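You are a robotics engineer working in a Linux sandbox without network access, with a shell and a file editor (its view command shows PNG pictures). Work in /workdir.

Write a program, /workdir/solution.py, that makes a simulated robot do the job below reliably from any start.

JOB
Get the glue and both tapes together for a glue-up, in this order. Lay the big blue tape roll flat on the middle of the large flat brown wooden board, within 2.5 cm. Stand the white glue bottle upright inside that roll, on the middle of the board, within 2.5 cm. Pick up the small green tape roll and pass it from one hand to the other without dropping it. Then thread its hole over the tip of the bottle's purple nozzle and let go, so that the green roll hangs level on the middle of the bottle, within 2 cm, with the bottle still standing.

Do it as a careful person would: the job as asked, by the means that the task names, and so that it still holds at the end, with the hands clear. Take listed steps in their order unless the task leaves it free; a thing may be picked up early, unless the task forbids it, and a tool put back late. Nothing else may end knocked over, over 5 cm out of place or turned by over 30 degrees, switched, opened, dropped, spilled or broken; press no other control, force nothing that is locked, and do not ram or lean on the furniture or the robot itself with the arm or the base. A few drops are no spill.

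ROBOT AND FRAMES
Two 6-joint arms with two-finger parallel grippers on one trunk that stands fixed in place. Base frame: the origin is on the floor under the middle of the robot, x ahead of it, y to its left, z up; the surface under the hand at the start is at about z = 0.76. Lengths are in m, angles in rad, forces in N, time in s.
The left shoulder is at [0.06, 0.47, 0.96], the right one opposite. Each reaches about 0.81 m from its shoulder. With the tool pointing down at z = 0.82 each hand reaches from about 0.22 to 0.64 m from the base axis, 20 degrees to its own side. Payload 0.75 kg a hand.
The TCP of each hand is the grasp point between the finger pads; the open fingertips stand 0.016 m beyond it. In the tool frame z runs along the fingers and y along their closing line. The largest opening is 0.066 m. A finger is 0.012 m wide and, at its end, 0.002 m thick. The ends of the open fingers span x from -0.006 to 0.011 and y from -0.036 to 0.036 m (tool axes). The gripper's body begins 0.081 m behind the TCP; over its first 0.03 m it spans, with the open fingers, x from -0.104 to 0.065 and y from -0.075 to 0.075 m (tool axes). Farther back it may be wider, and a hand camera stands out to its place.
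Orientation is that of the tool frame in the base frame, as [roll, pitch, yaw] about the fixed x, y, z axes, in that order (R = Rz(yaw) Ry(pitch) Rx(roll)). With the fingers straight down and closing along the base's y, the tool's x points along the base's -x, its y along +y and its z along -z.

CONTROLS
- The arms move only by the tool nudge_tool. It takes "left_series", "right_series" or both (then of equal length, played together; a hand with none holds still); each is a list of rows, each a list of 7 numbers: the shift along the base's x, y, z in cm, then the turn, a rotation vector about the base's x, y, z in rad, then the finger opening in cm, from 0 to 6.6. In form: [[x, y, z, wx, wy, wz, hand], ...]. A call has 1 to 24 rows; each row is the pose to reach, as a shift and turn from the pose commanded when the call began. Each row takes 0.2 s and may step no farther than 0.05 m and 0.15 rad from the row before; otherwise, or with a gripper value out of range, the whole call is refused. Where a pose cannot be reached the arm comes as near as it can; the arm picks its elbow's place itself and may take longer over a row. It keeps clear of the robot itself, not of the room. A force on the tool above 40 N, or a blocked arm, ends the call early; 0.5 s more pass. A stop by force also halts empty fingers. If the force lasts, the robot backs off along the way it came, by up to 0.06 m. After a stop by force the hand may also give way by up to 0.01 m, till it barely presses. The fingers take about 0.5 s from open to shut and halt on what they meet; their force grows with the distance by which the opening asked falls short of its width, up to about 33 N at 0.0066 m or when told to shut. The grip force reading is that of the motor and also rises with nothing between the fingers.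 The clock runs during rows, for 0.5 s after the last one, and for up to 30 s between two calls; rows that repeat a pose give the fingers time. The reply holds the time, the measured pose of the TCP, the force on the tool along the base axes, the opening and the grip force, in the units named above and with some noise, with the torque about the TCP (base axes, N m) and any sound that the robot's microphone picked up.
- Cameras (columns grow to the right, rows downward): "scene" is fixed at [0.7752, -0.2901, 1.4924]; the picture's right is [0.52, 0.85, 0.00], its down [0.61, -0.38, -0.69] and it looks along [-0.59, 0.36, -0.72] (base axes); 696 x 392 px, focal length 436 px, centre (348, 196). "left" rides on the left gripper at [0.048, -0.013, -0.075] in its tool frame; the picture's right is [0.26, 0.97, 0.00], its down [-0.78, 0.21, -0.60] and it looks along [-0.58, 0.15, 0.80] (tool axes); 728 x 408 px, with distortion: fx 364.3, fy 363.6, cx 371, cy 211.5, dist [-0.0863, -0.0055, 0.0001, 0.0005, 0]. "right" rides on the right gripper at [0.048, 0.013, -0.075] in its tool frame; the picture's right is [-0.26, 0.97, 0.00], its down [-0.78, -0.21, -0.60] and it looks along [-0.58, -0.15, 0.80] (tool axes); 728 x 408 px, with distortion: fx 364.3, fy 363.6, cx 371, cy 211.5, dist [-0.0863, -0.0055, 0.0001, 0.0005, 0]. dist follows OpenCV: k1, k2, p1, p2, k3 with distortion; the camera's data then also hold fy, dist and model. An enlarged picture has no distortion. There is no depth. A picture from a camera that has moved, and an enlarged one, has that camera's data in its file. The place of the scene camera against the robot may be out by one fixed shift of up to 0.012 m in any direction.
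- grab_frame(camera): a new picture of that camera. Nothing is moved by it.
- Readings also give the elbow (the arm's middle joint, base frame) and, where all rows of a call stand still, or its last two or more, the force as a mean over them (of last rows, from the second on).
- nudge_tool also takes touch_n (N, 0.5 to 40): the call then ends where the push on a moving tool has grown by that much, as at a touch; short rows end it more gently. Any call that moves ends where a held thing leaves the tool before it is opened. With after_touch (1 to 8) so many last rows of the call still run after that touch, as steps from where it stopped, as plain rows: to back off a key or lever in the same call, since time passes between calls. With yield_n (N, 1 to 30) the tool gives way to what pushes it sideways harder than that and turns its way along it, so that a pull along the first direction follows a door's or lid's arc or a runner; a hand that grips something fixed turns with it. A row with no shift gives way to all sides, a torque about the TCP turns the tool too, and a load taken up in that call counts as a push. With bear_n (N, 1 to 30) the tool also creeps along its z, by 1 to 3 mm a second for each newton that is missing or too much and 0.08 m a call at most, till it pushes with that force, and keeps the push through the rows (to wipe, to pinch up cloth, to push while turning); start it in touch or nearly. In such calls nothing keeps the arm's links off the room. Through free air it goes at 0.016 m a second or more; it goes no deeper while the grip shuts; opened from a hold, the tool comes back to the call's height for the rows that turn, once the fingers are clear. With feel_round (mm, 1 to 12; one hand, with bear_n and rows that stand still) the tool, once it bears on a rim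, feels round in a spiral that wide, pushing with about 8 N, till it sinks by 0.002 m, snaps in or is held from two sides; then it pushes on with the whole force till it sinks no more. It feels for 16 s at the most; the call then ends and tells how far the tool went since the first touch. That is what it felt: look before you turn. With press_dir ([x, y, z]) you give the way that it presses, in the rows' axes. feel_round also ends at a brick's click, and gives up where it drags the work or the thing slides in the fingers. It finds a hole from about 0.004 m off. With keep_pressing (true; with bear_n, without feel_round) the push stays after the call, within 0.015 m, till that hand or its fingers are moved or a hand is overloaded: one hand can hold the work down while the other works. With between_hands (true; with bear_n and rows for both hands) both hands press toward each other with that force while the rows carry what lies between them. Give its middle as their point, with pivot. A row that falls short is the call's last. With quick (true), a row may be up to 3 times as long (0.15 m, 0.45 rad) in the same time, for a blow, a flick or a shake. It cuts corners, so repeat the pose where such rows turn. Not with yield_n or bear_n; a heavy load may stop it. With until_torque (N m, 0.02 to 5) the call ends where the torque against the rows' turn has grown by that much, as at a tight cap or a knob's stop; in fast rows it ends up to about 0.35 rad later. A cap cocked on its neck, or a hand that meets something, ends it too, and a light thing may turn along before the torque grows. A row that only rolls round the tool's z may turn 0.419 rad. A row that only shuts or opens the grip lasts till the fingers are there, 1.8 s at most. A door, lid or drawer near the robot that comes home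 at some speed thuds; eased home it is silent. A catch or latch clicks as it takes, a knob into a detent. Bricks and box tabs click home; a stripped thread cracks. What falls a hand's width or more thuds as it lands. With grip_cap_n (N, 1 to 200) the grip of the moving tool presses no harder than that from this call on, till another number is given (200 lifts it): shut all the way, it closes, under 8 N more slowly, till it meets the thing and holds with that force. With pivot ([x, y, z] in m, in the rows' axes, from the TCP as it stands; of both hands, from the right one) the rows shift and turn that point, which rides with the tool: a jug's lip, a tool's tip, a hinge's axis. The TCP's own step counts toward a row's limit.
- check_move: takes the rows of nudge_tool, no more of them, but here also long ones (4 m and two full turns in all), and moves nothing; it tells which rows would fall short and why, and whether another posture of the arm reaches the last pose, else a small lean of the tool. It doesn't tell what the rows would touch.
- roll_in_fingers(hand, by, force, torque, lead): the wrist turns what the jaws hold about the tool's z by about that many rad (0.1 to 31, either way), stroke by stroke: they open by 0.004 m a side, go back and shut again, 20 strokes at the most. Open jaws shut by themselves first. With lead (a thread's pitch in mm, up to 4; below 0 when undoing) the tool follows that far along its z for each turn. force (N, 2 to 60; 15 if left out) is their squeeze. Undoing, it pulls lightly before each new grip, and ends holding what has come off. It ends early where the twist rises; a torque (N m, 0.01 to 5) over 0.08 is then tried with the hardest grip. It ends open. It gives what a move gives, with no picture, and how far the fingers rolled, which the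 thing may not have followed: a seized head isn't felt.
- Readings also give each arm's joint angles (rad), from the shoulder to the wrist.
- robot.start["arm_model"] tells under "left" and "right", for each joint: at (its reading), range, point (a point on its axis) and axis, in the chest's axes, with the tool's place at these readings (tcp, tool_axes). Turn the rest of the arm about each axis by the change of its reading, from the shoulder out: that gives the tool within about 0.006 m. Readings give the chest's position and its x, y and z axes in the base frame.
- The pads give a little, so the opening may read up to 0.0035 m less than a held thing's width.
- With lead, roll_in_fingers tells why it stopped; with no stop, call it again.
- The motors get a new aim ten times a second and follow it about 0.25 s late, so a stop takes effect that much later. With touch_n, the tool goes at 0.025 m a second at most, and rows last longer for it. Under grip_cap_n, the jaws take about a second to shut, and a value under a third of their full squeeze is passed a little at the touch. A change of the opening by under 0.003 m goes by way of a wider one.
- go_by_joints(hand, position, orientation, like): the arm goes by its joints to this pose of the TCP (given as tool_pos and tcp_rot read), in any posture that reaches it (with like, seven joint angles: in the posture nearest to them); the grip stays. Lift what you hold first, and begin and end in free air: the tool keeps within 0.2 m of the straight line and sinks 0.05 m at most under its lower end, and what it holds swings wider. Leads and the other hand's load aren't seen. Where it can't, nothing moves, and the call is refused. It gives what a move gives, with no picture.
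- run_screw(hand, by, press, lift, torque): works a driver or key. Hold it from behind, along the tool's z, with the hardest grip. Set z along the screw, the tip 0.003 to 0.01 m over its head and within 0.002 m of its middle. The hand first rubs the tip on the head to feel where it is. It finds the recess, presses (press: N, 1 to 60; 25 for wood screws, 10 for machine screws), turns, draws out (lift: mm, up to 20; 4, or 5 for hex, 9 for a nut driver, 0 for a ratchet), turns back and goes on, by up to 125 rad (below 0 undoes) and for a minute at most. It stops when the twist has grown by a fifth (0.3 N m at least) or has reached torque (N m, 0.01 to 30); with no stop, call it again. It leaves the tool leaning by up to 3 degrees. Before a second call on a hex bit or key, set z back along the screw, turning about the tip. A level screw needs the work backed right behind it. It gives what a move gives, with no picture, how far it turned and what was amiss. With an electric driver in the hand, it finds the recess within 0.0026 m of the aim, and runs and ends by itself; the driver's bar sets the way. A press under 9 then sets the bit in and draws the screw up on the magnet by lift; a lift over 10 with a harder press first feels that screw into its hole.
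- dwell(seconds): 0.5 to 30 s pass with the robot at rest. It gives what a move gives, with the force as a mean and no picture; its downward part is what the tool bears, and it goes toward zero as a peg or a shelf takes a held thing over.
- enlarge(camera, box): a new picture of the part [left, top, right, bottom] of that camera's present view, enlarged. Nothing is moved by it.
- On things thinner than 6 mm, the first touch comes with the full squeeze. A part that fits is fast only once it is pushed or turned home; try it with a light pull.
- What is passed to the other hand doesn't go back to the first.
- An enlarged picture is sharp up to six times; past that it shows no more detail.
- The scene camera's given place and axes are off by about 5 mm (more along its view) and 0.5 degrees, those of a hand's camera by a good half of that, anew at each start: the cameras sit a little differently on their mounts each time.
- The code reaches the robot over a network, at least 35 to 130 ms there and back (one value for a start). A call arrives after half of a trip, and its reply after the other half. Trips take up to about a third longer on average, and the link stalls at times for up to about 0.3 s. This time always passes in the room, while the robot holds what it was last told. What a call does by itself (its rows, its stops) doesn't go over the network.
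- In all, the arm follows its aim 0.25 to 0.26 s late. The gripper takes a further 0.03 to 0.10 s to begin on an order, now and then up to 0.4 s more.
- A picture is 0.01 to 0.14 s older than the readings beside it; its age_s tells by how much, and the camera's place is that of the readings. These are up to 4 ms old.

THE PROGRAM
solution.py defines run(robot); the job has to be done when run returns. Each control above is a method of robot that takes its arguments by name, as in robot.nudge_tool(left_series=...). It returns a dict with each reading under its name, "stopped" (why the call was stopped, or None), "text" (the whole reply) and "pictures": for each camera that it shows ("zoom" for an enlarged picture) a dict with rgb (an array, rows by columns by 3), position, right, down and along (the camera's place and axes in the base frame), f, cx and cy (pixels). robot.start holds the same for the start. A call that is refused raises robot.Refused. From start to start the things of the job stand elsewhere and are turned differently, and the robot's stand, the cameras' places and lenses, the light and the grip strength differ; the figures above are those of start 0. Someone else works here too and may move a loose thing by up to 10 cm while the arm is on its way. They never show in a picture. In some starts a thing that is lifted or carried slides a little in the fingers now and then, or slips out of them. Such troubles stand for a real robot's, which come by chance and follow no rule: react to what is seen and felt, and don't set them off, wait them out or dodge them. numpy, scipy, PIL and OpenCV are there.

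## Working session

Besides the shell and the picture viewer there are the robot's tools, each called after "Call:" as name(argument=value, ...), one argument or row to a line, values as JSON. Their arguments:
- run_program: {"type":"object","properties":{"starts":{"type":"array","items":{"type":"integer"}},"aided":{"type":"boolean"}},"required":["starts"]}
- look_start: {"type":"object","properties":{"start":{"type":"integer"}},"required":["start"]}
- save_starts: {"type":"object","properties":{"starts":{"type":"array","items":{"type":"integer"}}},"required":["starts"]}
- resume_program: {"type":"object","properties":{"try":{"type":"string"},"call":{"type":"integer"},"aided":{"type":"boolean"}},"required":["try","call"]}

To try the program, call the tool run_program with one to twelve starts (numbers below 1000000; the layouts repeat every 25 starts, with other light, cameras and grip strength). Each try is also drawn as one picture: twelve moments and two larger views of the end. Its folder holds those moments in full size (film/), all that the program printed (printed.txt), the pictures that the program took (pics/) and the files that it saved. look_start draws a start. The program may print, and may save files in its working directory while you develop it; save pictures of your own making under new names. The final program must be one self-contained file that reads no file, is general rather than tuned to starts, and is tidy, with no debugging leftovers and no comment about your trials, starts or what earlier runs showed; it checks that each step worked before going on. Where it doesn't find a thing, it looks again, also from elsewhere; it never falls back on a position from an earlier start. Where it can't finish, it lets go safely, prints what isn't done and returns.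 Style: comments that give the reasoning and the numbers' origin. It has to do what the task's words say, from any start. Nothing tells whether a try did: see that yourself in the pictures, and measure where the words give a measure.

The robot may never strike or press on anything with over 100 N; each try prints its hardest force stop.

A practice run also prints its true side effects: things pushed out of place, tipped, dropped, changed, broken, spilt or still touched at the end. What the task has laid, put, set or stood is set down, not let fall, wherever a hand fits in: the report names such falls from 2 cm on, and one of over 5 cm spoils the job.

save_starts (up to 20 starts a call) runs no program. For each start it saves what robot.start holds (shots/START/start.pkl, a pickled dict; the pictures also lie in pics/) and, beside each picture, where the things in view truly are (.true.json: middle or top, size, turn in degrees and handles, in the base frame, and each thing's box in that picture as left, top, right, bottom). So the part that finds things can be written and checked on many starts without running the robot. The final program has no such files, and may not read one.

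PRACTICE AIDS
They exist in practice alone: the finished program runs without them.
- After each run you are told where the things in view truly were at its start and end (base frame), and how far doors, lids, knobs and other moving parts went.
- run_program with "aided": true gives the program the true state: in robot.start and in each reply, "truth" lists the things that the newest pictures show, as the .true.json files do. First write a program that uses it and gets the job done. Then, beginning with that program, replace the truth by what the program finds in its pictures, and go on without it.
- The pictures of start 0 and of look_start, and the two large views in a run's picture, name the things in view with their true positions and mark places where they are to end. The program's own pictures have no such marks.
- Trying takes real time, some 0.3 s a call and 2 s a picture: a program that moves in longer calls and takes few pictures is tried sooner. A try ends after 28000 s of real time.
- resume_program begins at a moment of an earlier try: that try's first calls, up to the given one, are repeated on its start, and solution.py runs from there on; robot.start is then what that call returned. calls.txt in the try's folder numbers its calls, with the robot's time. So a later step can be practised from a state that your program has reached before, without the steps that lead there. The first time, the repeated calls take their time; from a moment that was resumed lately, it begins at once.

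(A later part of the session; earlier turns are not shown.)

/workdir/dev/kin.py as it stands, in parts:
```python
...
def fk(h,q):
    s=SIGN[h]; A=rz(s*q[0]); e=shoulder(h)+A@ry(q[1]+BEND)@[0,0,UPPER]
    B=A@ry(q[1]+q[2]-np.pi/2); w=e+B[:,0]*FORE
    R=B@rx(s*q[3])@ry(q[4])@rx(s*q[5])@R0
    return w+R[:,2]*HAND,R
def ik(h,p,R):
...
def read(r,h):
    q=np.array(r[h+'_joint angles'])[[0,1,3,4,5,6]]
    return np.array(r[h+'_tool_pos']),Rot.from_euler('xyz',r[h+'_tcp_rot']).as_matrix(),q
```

View /workdir/dev/t.png

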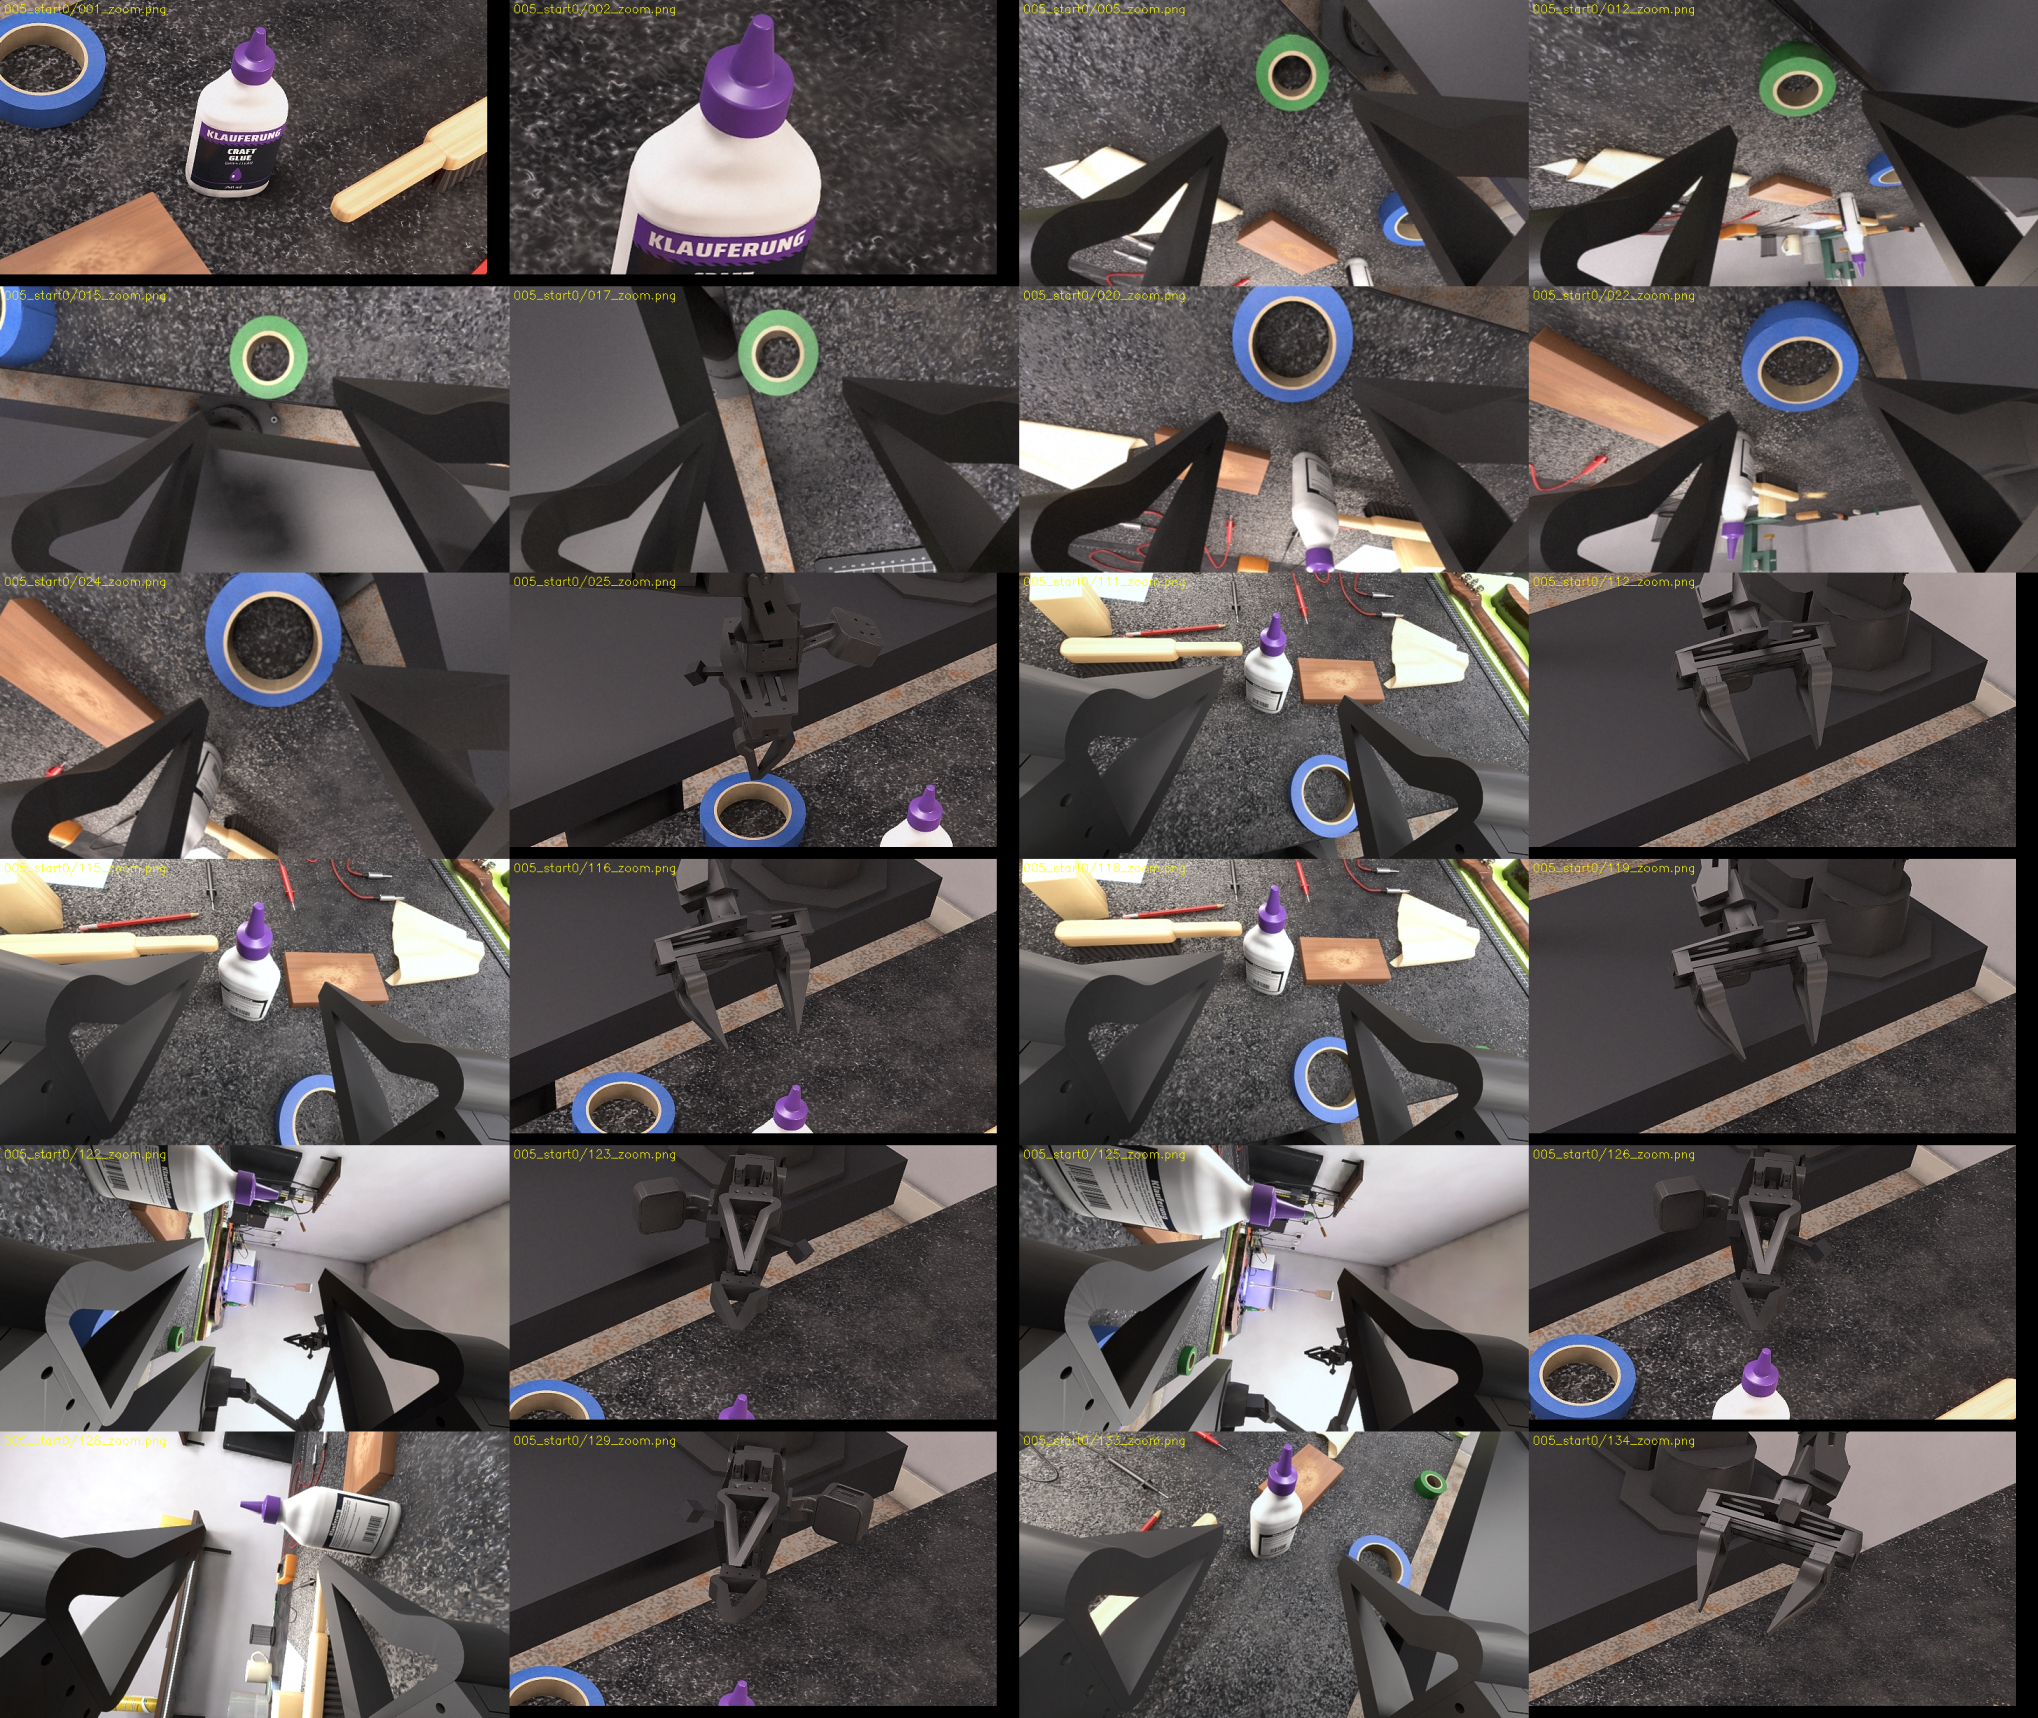

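```bash
cd /workdir; cat > dev/an1.py <<'E'
import sys; sys.path.insert(0,'dev')
from kin import *
np.set_printoptions(linewidth=200,suppress=True,precision=1)
log=pickle.load(open(sys.argv[1],'rb'))
def jac(h,q):
    p,R=fk(h,q); J=np.zeros((6,6))
    for j in range(6):
        d=q.copy(); d[j]+=1e-6; p2,R2=fk(h,d); J[:3,j]=(p2-p)/1e-6; J[3:,j]=Rot.from_matrix(R2@R.T).as_rotvec()/1e-6
    return J
for e in log:
    if e['kind']=='shot': continue
    h=e['hand']; p,R,q=read(e['r'],h); pc,Rc,qc=e['cmd']
    q2=min(ik(h,p,R),key=lambda x:np.abs(x-q).sum())
    tau=jac(h,q).T@np.r_[e['r'][h+'_wrist_force'],e['r'][h+'_torque']]
    print(e['kind'][:2],h[0],'q',np.degrees(q).round(0),'e mrad',(qc-q2)*1000,'dp',(p-pc)*1000,'tau',tau)
E
python3 dev/an1.py runs/005_start0/log.pkl; grep -c . runs/005_start0/calls.txt; sed -n '1,30p' runs/005_start0/calls.txt | tr '\n' ';'
```

```text
go l q [  6. -29. 107.   0. 104.   6.] e mrad [ -4.7 -16.7   2.5  -0.1  -1.8  -3.1] dp [ 2.5 -1.2 -2.5] tau [ 0.2  0.1 -3.1  0.2 -1.2  0. ]
go r q [ 54.   2. 124.   0.  56.   0.] e mrad [ -1.6 -32.3   6.    0.6  -6.7  -3.9] dp [-1.2 -1.  -8.4] tau [ 0.2  0.1 -4.4  0.1 -2.6  0. ]
go r q [ 54.   2. 125.   0.  55.  60.] e mrad [ -0.8 -28.5  -0.2  -1.1  -1.6   7.1] dp [-1.8 -1.8 -8.7] tau [ 0.   0.4 -3.5 -0.1 -2.2 -0.1]
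go r q [ 54.   8. 129.   0.  43.   0.] e mrad [-1.2 -1.7  5.  -2.4 -6.3 -6.5] dp [-0.2  0.9  0.5] tau [-0.2 -2.  -2.2  0.  -0.3  0. ]
go r q [ 54. -14. 153.  -0.  17.   0.] e mrad [  0.5 -25.6   6.6   8.  -10.3 -11.8] dp [-0.6 -1.8 -5.7] tau [-0.3  0.1 -3.4 -0.  -1.5  0.1]
go r q [ 74.  -8. 147. -39.  33. -93.] e mrad [  3.5   0.6 -11.4  -2.6   4.9  -9. ] dp [-1.  -4.  -2.7] tau [-1.1  0.3  2.7  0.3  1.7  0.1]
go r q [ 35.  -8. 147.  39.  33.  93.] e mrad [-4.9 -4.   1.5  3.6  0.1  4.7] dp [-0.8  0.7 -0.8] tau [-0.  -1.2 -2.3  0.2 -0.4 -0.2]
go r q [68. 45. 48.  0. 88. 40.] e mrad [  1.5  -5.6 -15.1   0.5   1.9  -7.4] dp [-0.3 -3.2 -7.6] tau [-0.1  3.   6.9  0.   5.4  0. ]
go r q [ 68.  19. 102.   0.  37.   0.] e mrad [  1.2 -40.3  -0.8  -4.2  -0.2   0.7] dp [ -1.   -2.6 -19.9] tau [ 0.   0.5 -4.5 -0.1 -2.7 -0.1]
go r q [68. 46. 52.  0. 83.  0.] e mrad [-0.6 -9.8 -6.7  0.3 -2.4 -6.7] dp [-1.3 -2.5 -7.4] tau [-0.1  3.   7.2  0.1  5.4  0.1]
nu r q [68. 46. 52.  0. 83.  0.] e mrad [ -5.2 -12.7  -2.    0.3  -6.3 -11.3] dp [-3.6 -1.4 -7.6] tau [0.6 3.4 7.1 0.3 5.2 0.1]
nu r q [68. 46. 51.  0. 84.  0.] e mrad [ -6.   -7.1 -11.1   0.4  -2.8 -10.1] dp [-4.4 -2.2 -7.2] tau [0.1 2.4 5.8 0.1 4.5 0. ]
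nu r q [68. 47. 51.  0. 84. -0.] e mrad [ -6.   -5.7 -13.3   0.5  -2.  -10.1] dp [-4.5 -2.4 -7.1] tau [0.5 3.5 7.3 0.3 5.3 0. ]
nu r q [67. 47. 50.  0. 84. -1.] e mrad [ -3.1  -5.  -17.3   0.6   1.3  -9.2] dp [-3.1 -3.2 -7.9] tau [0.3 3.4 7.2 0.2 5.3 0. ]
nu r q [67. 47. 50.  0. 84. -1.] e mrad [  0.9 -12.1  -3.7   0.7  -5.2  -3.2] dp [-0.5 -2.8 -7.8] tau [ 0.1  2.7  5.7  0.1  4.1 -0. ]
nu r q [68. 47. 50. -0. 84. -1.] e mrad [  1.6 -19.    6.    0.8 -10.   -2.5] dp [ 0.2 -2.2 -8.7] tau [-0.7 -3.3 -3.9 -0.2 -2.  -0. ]
nu r q [68. 47. 51. -0. 84. -0.] e mrad [  1.4 -23.6   8.3   0.7  -9.6  -2.7] dp [  0.2  -1.9 -10.6] tau [-0.1 -3.  -4.1 -0.  -2.3 -0. ]
nu r q [68. 47. 52. -0. 83.  0.] e mrad [ -0.4 -29.2   4.9   1.5  -7.8  -4.6] dp [ -0.9  -2.4 -14.6] tau [-0.7 -2.8 -4.8 -0.2 -3.1 -0. ]
nu r q [69. 47. 52. -0. 83.  1.] e mrad [  0.5 -34.8   2.7   1.3  -5.   -3.7] dp [ -0.6  -3.  -18.3] tau [-1.  -0.5 -2.1 -0.3 -1.7 -0.1]
nu r q [69. 47. 53. -0. 83.  1.] e mrad [  0.2 -38.8   6.    1.   -7.2  -4. ] dp [ -0.8  -2.9 -19.5] tau [-0.5 -2.4 -5.6 -0.1 -4.1 -0. ]
nu r q [69. 47. 53. -0. 83.  1.] e mrad [ -2.5 -33.1  -3.8   1.1  -3.1  -8.7] dp [ -2.6  -3.4 -19.3] tau [0.6 1.4 1.1 0.3 0.1 0. ]
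nu r q [68. 47. 52. -0. 83.  0.] e mrad [ -2.8 -28.1  -5.9   1.3  -4.   -8.9] dp [ -2.8  -3.6 -17.2] tau [0.6 4.2 5.6 0.3 3.1 0. ]
nu r q [68. 47. 51. -0. 84.  0.] e mrad [ -0.9 -15.   -3.4   1.4  -6.6  -6.1] dp [-1.4 -2.9 -9.3] tau [0.2 2.8 6.5 0.1 4.9 0. ]
nu r q [68. 47. 50. -0. 84.  0.] e mrad [  1.   -6.1 -15.5   1.4   2.6  -4.2] dp [-0.5 -3.6 -8. ] tau [-0.6  3.4  7.4 -0.2  5.5  0. ]
nu r q [68. 48. 48. -0. 85.  0.] e mrad [  3.   -6.2 -15.3   1.4   0.5  -2.2] dp [ 0.4 -4.3 -8. ] tau [-0.   3.6  7.4  0.   5.5 -0. ]
nu r q [69. 49. 47. -0. 86.  1.] e mrad [  3.4  -3.7 -18.6   1.4   1.3  -0.8] dp [ 0.5 -4.7 -7.6] tau [-0.2  3.6  7.4 -0.   5.7 -0. ]
nu r q [69. 49. 47. -0. 85.  1.] e mrad [  0.8 -21.9   5.1   1.4  -8.3  -3.4] dp [ -0.1  -2.2 -10.7] tau [-0.3 -3.3 -4.2 -0.1 -2.4 -0. ]
nu r q [69. 49. 49. -0. 85.  1.] e mrad [ -0.9 -35.1   1.8   1.2  -5.7  -5.1] dp [ -1.5  -3.1 -19. ] tau [ 0.3 -2.5 -5.6  0.1 -4.2 -0. ]
nu r q [68. 49. 50. -0. 84.  1.] e mrad [ -1.6 -49.5   1.2   1.1  -5.7  -7.7] dp [ -2.4  -4.3 -27. ] tau [-0.3 -1.9 -6.9 -0.  -5.8  0.1]
nu r q [68. 48. 51. -0. 83.  0.] e mrad [ -2.6 -57.   10.4   1.1  -9.4  -8.7] dp [ -2.6  -3.3 -28.3] tau [ 0.7 -1.7 -7.2  0.3 -6.1  0. ]
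nu r q [68. 47. 53. -0. 83.  0.] e mrad [ -2.5 -53.1   3.8   1.2  -6.8  -8.7] dp [ -2.8  -4.  -27.9] tau [ 0.3 -1.9 -7.2  0.1 -5.8  0. ]
nu r q [68. 47. 54. -0. 82.  0.] e mrad [ -2.5 -54.7   8.1   1.5  -9.4  -6.7] dp [ -2.6  -3.6 -27.4] tau [ 0.3 -1.8 -7.2  0.2 -5.9 -0. ]
nu r q [68. 47. 54. -0. 82.  0.] e mrad [ -0.6 -40.5  -7.7   1.5  -1.8  -4.9] dp [ -2.1  -5.1 -24.4] tau [-0.3  3.7  3.7 -0.1  1.5 -0. ]
nu r q [68. 47. 53. -0. 83.  0.] e mrad [  0.9 -26.2 -14.3   1.5   0.5  -3.4] dp [ -1.3  -5.3 -18.6] tau [-0.   3.4  4.9 -0.   2.9 -0.1]
nu r q [68. 47. 52. -0. 84.  0.] e mrad [  0.8 -26.9  -5.7   1.5  -3.3  -3.4] dp [ -0.8  -4.  -16.5] tau [-0.4  3.8  5.5 -0.1  3.3  0. ]
nu r q [68. 47. 52. -0. 84.  0.] e mrad [  0.7 -29.7  -6.2   1.5  -0.1  -3.5] dp [ -0.7  -3.6 -18.2] tau [0.5 1.5 1.9 0.2 0.9 0. ]
nu r q [68. 47. 51. -0. 85.  0.] e mrad [  0.5 -31.3  -2.3   1.5  -4.4  -3.7] dp [ -0.8  -3.5 -17.9] tau [0.2 3.5 5.  0.1 3.  0. ]
nu r q [68. 47. 51. -0. 85.  0.] e mrad [  0.6 -33.7  -6.1   1.5  -4.2  -2.6] dp [ -1.1  -4.4 -20.3] tau [-0.5  3.6  4.3 -0.2  2.2 -0. ]
nu r q [68. 47. 51. -0. 85.  0.] e mrad [  0.8 -30.2  -1.4   1.5  -4.5  -3.3] dp [ -0.5  -3.3 -17. ] tau [ 0.5 -1.6 -3.3  0.2 -2.3 -0. ]
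nu r q [68. 47. 51. -0. 84.  0.] e mrad [  0.6 -29.8   7.5   1.5 -10.7  -3.5] dp [ -0.3  -2.5 -14.2] tau [-0.5 -1.6 -2.3 -0.1 -1.2 -0. ]
nu r q [68. 47. 52. -0. 84.  0.] e mrad [  0.3 -28.3   4.    1.5  -8.7  -3.8] dp [ -0.6  -2.8 -14.4] tau [-0.1 -2.5 -4.6 -0.  -3.1 -0. ]
nu r q [68. 47. 52. -0. 83.  0.] e mrad [ -0.2 -25.5   4.5   1.5  -9.   -4.4] dp [ -0.8  -2.5 -12.7] tau [-0.3 -3.3 -4.7 -0.1 -2.7 -0. ]
nu r q [68. 47. 52. -0. 83.  0.] e mrad [ -0.3 -21.7   7.    1.5 -11.2  -4.5] dp [-0.7 -2.1 -9.9] tau [-0.5 -0.4  0.7 -0.1  1.1 -0. ]
nu r q [68. 47. 52. -0. 83.  0.] e mrad [  0.2 -22.7  16.6   1.5 -14.9  -4.1] dp [ 0.1 -0.8 -7.6] tau [ 0.3 -2.9 -3.5  0.1 -1.8  0. ]
nu r q [68. 47. 52. -0. 83.  0.] e mrad [ -0.4 -23.    4.4   1.5  -4.4  -4.6] dp [ -0.5  -1.5 -11.4] tau [-0.8 -2.5 -4.2 -0.3 -2.9  0. ]
nu r q [68. 47. 52. -0. 83.  0.] e mrad [  0.  -26.5   0.4   1.5  -3.9  -4.2] dp [ -0.7  -2.6 -14.5] tau [0.1 0.9 1.  0.1 0.3 0. ]
nu r q [68. 47. 36.  0. 99.  0.] e mrad [  1.  -17.2   5.7  -0.7  -6.5  -4.1] dp [ 0.3 -0.4 -7.8] tau [ 0.1  4.2  7.4 -0.   6.2  0. ]
go r q [  6. -29. 107.   0. 104.   6.] e mrad [ -5.7 -19.8   4.9   0.1   0.8  -0.1] dp [ 3.8  1.5 -2.4] tau [ 0.1 -0.1 -3.7  0.1 -2.4 -0. ]
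go l q [ 73.  -1. 126. -78.  50. -67.] e mrad [  3.3  -0.1   2.9 -12.7  -6.1  -2.4] dp [ 1.1  2.1 -0.2] tau [ 0.1 -2.  -2.  -0.6  0.5  0.1]
go l q [ 65.   9. 122. -88.  43. -61.] e mrad [ -6.9  -0.1 -14.2  -7.7  -9.1   0.1] dp [-3.7  3.7 -4.8] tau [-1.3 -0.8  2.7  0.9  1.6  0.1]
go l q [ 73.   1. 126. -79.  49. -67.] e mrad [  4.5 -35.7   1.2   7.5   6.1  -9.9] dp [  1.7  -1.4 -13. ] tau [ 1.9  2.  -2.1 -0.7 -2.3 -0.1]
go l q [ 44.  21. 156.  -0. -87. -90.] e mrad [ -2.6   6.8   3.5   5.  -17.5   5.8] dp [-0.4 -2.4 -0.2] tau [ 0.7 -2.8 -3.  -0.4 -1.1 -0.1]
go l q [ 44.  24. 145.   0. -79. -90.] e mrad [ -1.5  -2.6 -10.9   1.3   6.4  -0.2] dp [-3.   1.7 -2.7] tau [ 0.5 -2.4  0.7 -0.2 -1.5  0. ]
go l q [ 44.  23. 156.  -0. -87.  89.] e mrad [  0.2 -27.3   5.5   2.  -11.4   7. ] dp [ -0.   -0.5 -11.4] tau [-0.1  4.9  1.   0.   2.9 -0. ]
go l q [ 21.  -6. 135.  87.  36.  68.] e mrad [ -5.1 -29.3 -12.2   8.7   7.3   1.5] dp [ -3.5   0.5 -17. ] tau [ 0.4  2.9  2.2 -0.7 -0.7 -0.1]
117
1 0.1 s enlarge;2 0.2 s enlarge;3 1.9 s go_by_joints;4 3.9 s go_by_joints;5 4.0 s enlarge;6 5.6 s go_by_joints;7 5.7 s enlarge;8 7.3 s go_by_joints;9 7.4 s enlarge;10 8.8 s go_by_joints;11 8.9 s enlarge;12 10.9 s go_by_joints;13 11.0 s enlarge;14 14.4 s go_by_joints;15 14.5 s enlarge;16 17.3 s go_by_joints;17 17.4 s enlarge;18 19.3 s go_by_joints;19 19.5 s enlarge;20 21.3 s go_by_joints;21 21.4 s enlarge;22 21.6 s enlarge;23 23.0 s nudge_tool;24 23.2 s enlarge;25 24.6 s nudge_tool;26 24.8 s enlarge;27 26.2 s nudge_tool;28 26.3 s enlarge;29 27.8 s nudge_tool;30 27.9 s enlarge;
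```

```bash
cd /workdir; python3 - <<'E'
import cv2,numpy as np
P='runs/005_start0/pics/'
a=cv2.imread(P+'128_zoom.png')[60:200,320:590]; a=cv2.rotate(cv2.resize(a,None,fx=3.4,fy=3.4,interpolation=cv2.INTER_CUBIC),cv2.ROTATE_90_CLOCKWISE)
b=cv2.imread(P+'125_zoom.png')[0:140,150:420]; b=cv2.rotate(cv2.resize(b,None,fx=3.4,fy=3.4,interpolation=cv2.INTER_CUBIC),cv2.ROTATE_90_COUNTERCLOCKWISE)
c=cv2.imread(P+'001_zoom.png')[25:295,258:428]; c=cv2.resize(c,None,fx=3.4,fy=3.4,interpolation=cv2.INTER_CUBIC)
cv2.imwrite('dev/t.png',np.hstack([a,b,c]))
E
```

```text
(no output)
```

View /workdir/dev/t.png

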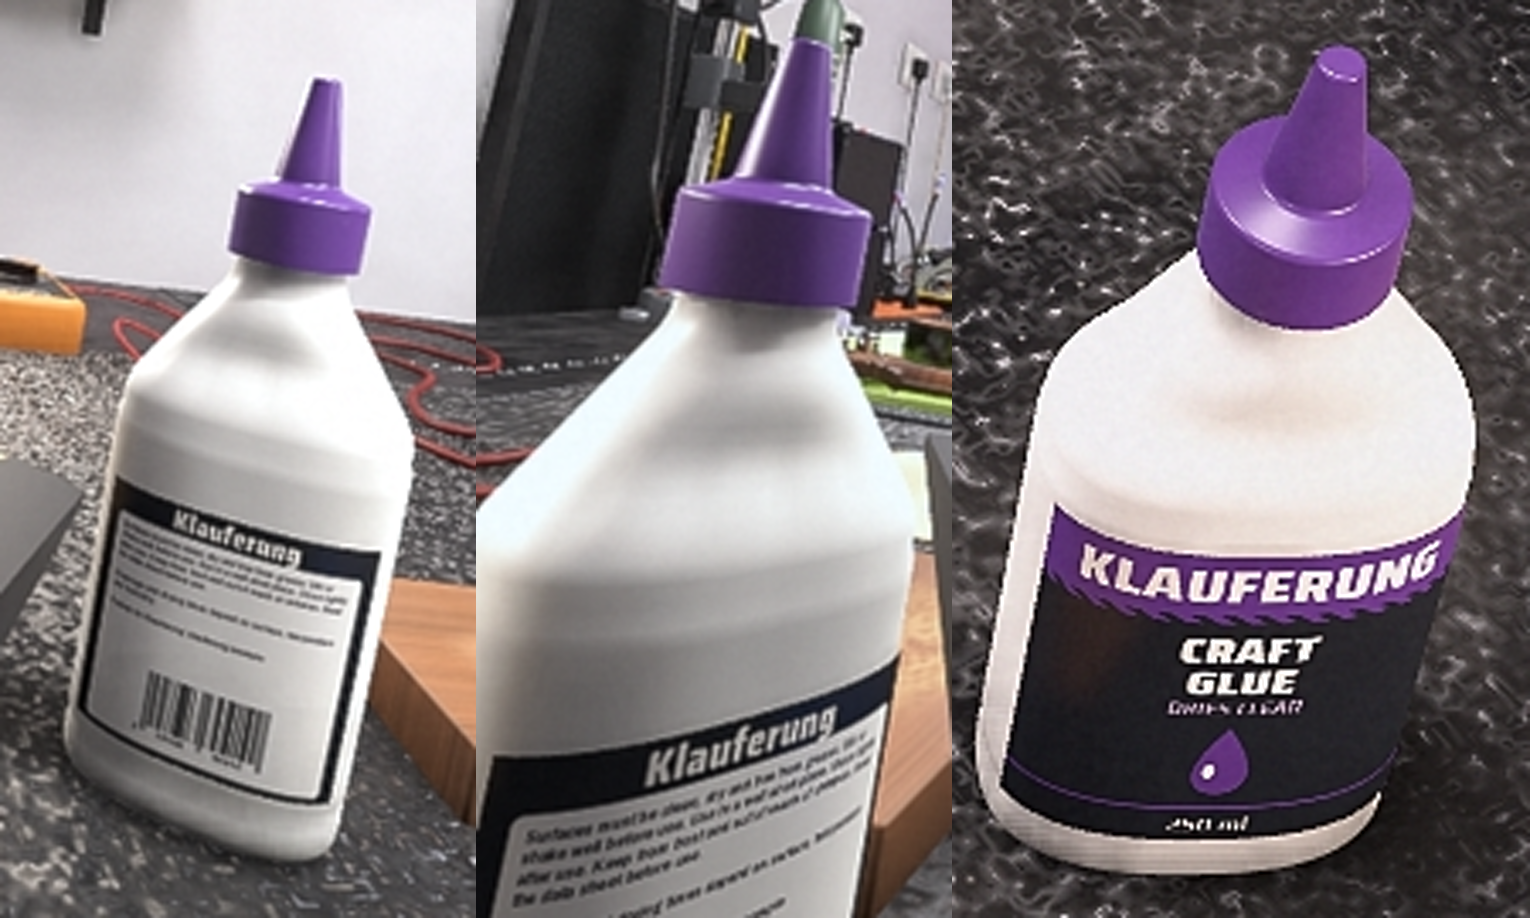

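```bash
cd /workdir; cat > dev/col.py <<'E'
import json,pickle,numpy as np,cv2
np.set_printoptions(linewidth=200,suppress=True,precision=2)
def proj(c,P):
    d=P-c['position']; z=d@c['along']; return np.stack([c['cx']+c['f']*(d@c['right'])/z,c['cy']+c['f']*(d@c['down'])/z],-1)
res={}
for i in range(40):
    s=pickle.load(open(f'shots/{i}/start.pkl','rb')); c=s['pictures']['scene']
    hsv=cv2.cvtColor(c['rgb'].astype(np.float32)/255,cv2.COLOR_RGB2HSV)
    for t in json.load(open(f'shots/{i}/pics/000_scene.true.json'))['things']:
        b=t['box']; p=hsv[b[1]:b[3],b[0]:b[2]].reshape(-1,3)
        rng={'masking tape':(190,250),'insulating tape':(80,170),'glue bottle':(250,310),'walnut offcut':(0,45),'bench brush':(0,60),'polishing cloth':(0,70)}.get(t['name'])
        if rng:
            m=(p[:,0]>rng[0])&(p[:,0]<rng[1])&(p[:,1]>0.2)&(p[:,2]*p[:,1]>0.08)
            if m.sum()>5: res.setdefault(t['name'],[]).append(np.percentile(p[m],[10,50,90],axis=0).T.ravel())
        if t['name']=='masking tape':
            m=p[:,1]<0.25; res.setdefault('table',[]).append(np.percentile(p[m],[10,50,90],axis=0).T.ravel())
for n,v in res.items():
    v=np.array(v); print(n,len(v)); print('  min',v.min(0)); print('  med',np.median(v,0)); print('  max',v.max(0))
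E
python3 dev/col.py
```

```text
Traceback (most recent call last):
  File "/workdir/dev/col.py", line 10, in <module>
    b=t['box']; p=hsv[b[1]:b[3],b[0]:b[2]].reshape(-1,3)
      ~^^^^^^^
KeyError: 'box'
```

```bash
cd /workdir; sed -i "s/        b=t\['box'\]; p=/        if 'box' not in t: print(i,t['name'],'no box'); continue\n        b=t['box']; p=/" dev/col.py; python3 dev/col.py
```

```text
4 guitar end jack plug no box
10 guitar end jack plug no box
13 pencil no box
15 maple test block no box
18 black test probe no box
24 maple test block no box
24 pencil no box
25 bench brush no box
25 pencil no box
34 bench brush no box
34 pencil no box
34 maple test block no box
masking tape 40
  min [218.28 219.7  221.05   0.29   0.4    0.5    0.2    0.5    0.62]
  med [220.48 221.92 224.69   0.39   0.55   0.64   0.35   0.73   0.83]
  max [223.48 225.22 230.7    0.49   0.65   0.73   0.46   0.87   0.95]
table 40
  min [  0.    20.   213.33   0.     0.04   0.18   0.09   0.23   0.66]
  med [  7.22  70.   300.     0.03   0.08   0.2    0.15   0.29   0.88]
  max [ 48.   282.86 346.8    0.1    0.18   0.23   0.27   0.39   1.  ]
walnut offcut 40
  min [15.65 18.1  23.18  0.27  0.32  0.39  0.28  0.55  0.69]
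  med [20.54 22.21 26.71  0.39  0.44  0.49  0.41  0.74  0.85]
  max [23.57 25.16 33.41  0.44  0.49  0.62  0.65  0.91  1.  ]
glue bottle 40
  min [253.02 258.   262.6    0.25   0.42   0.53   0.22   0.39   0.55]
  med [269.28 273.74 280.82   0.31   0.48   0.57   0.3    0.51   0.74]
  max [284.79 288.47 298.75   0.37   0.54   0.67   0.47   0.66   0.87]
insulating tape 40
  min [ 88.96 103.33 107.55   0.23   0.27   0.36   0.16   0.49   0.53]
  med [107.11 121.38 124.54   0.27   0.36   0.61   0.25   0.6    0.69]
  max [135.   143.33 150.51   0.33   0.44   0.71   0.37   0.92   0.98]
polishing cloth 30
  min [17.42 19.74 30.61  0.2   0.21  0.23  0.16  0.31  0.41]
  med [29.39 34.41 39.18  0.21  0.25  0.37  0.35  0.77  0.94]
  max [38.94 41.74 46.15  0.25  0.38  0.59  0.71  0.98  1.  ]
bench brush 32
  min [ 1.46 27.27 36.    0.21  0.26  0.33  0.22  0.36  0.85]
  med [21.75 39.34 47.88  0.24  0.33  0.56  0.27  0.95  1.  ]
  max [36.83 51.08 60.    0.38  0.43  0.65  0.49  1.    1.  ]
```

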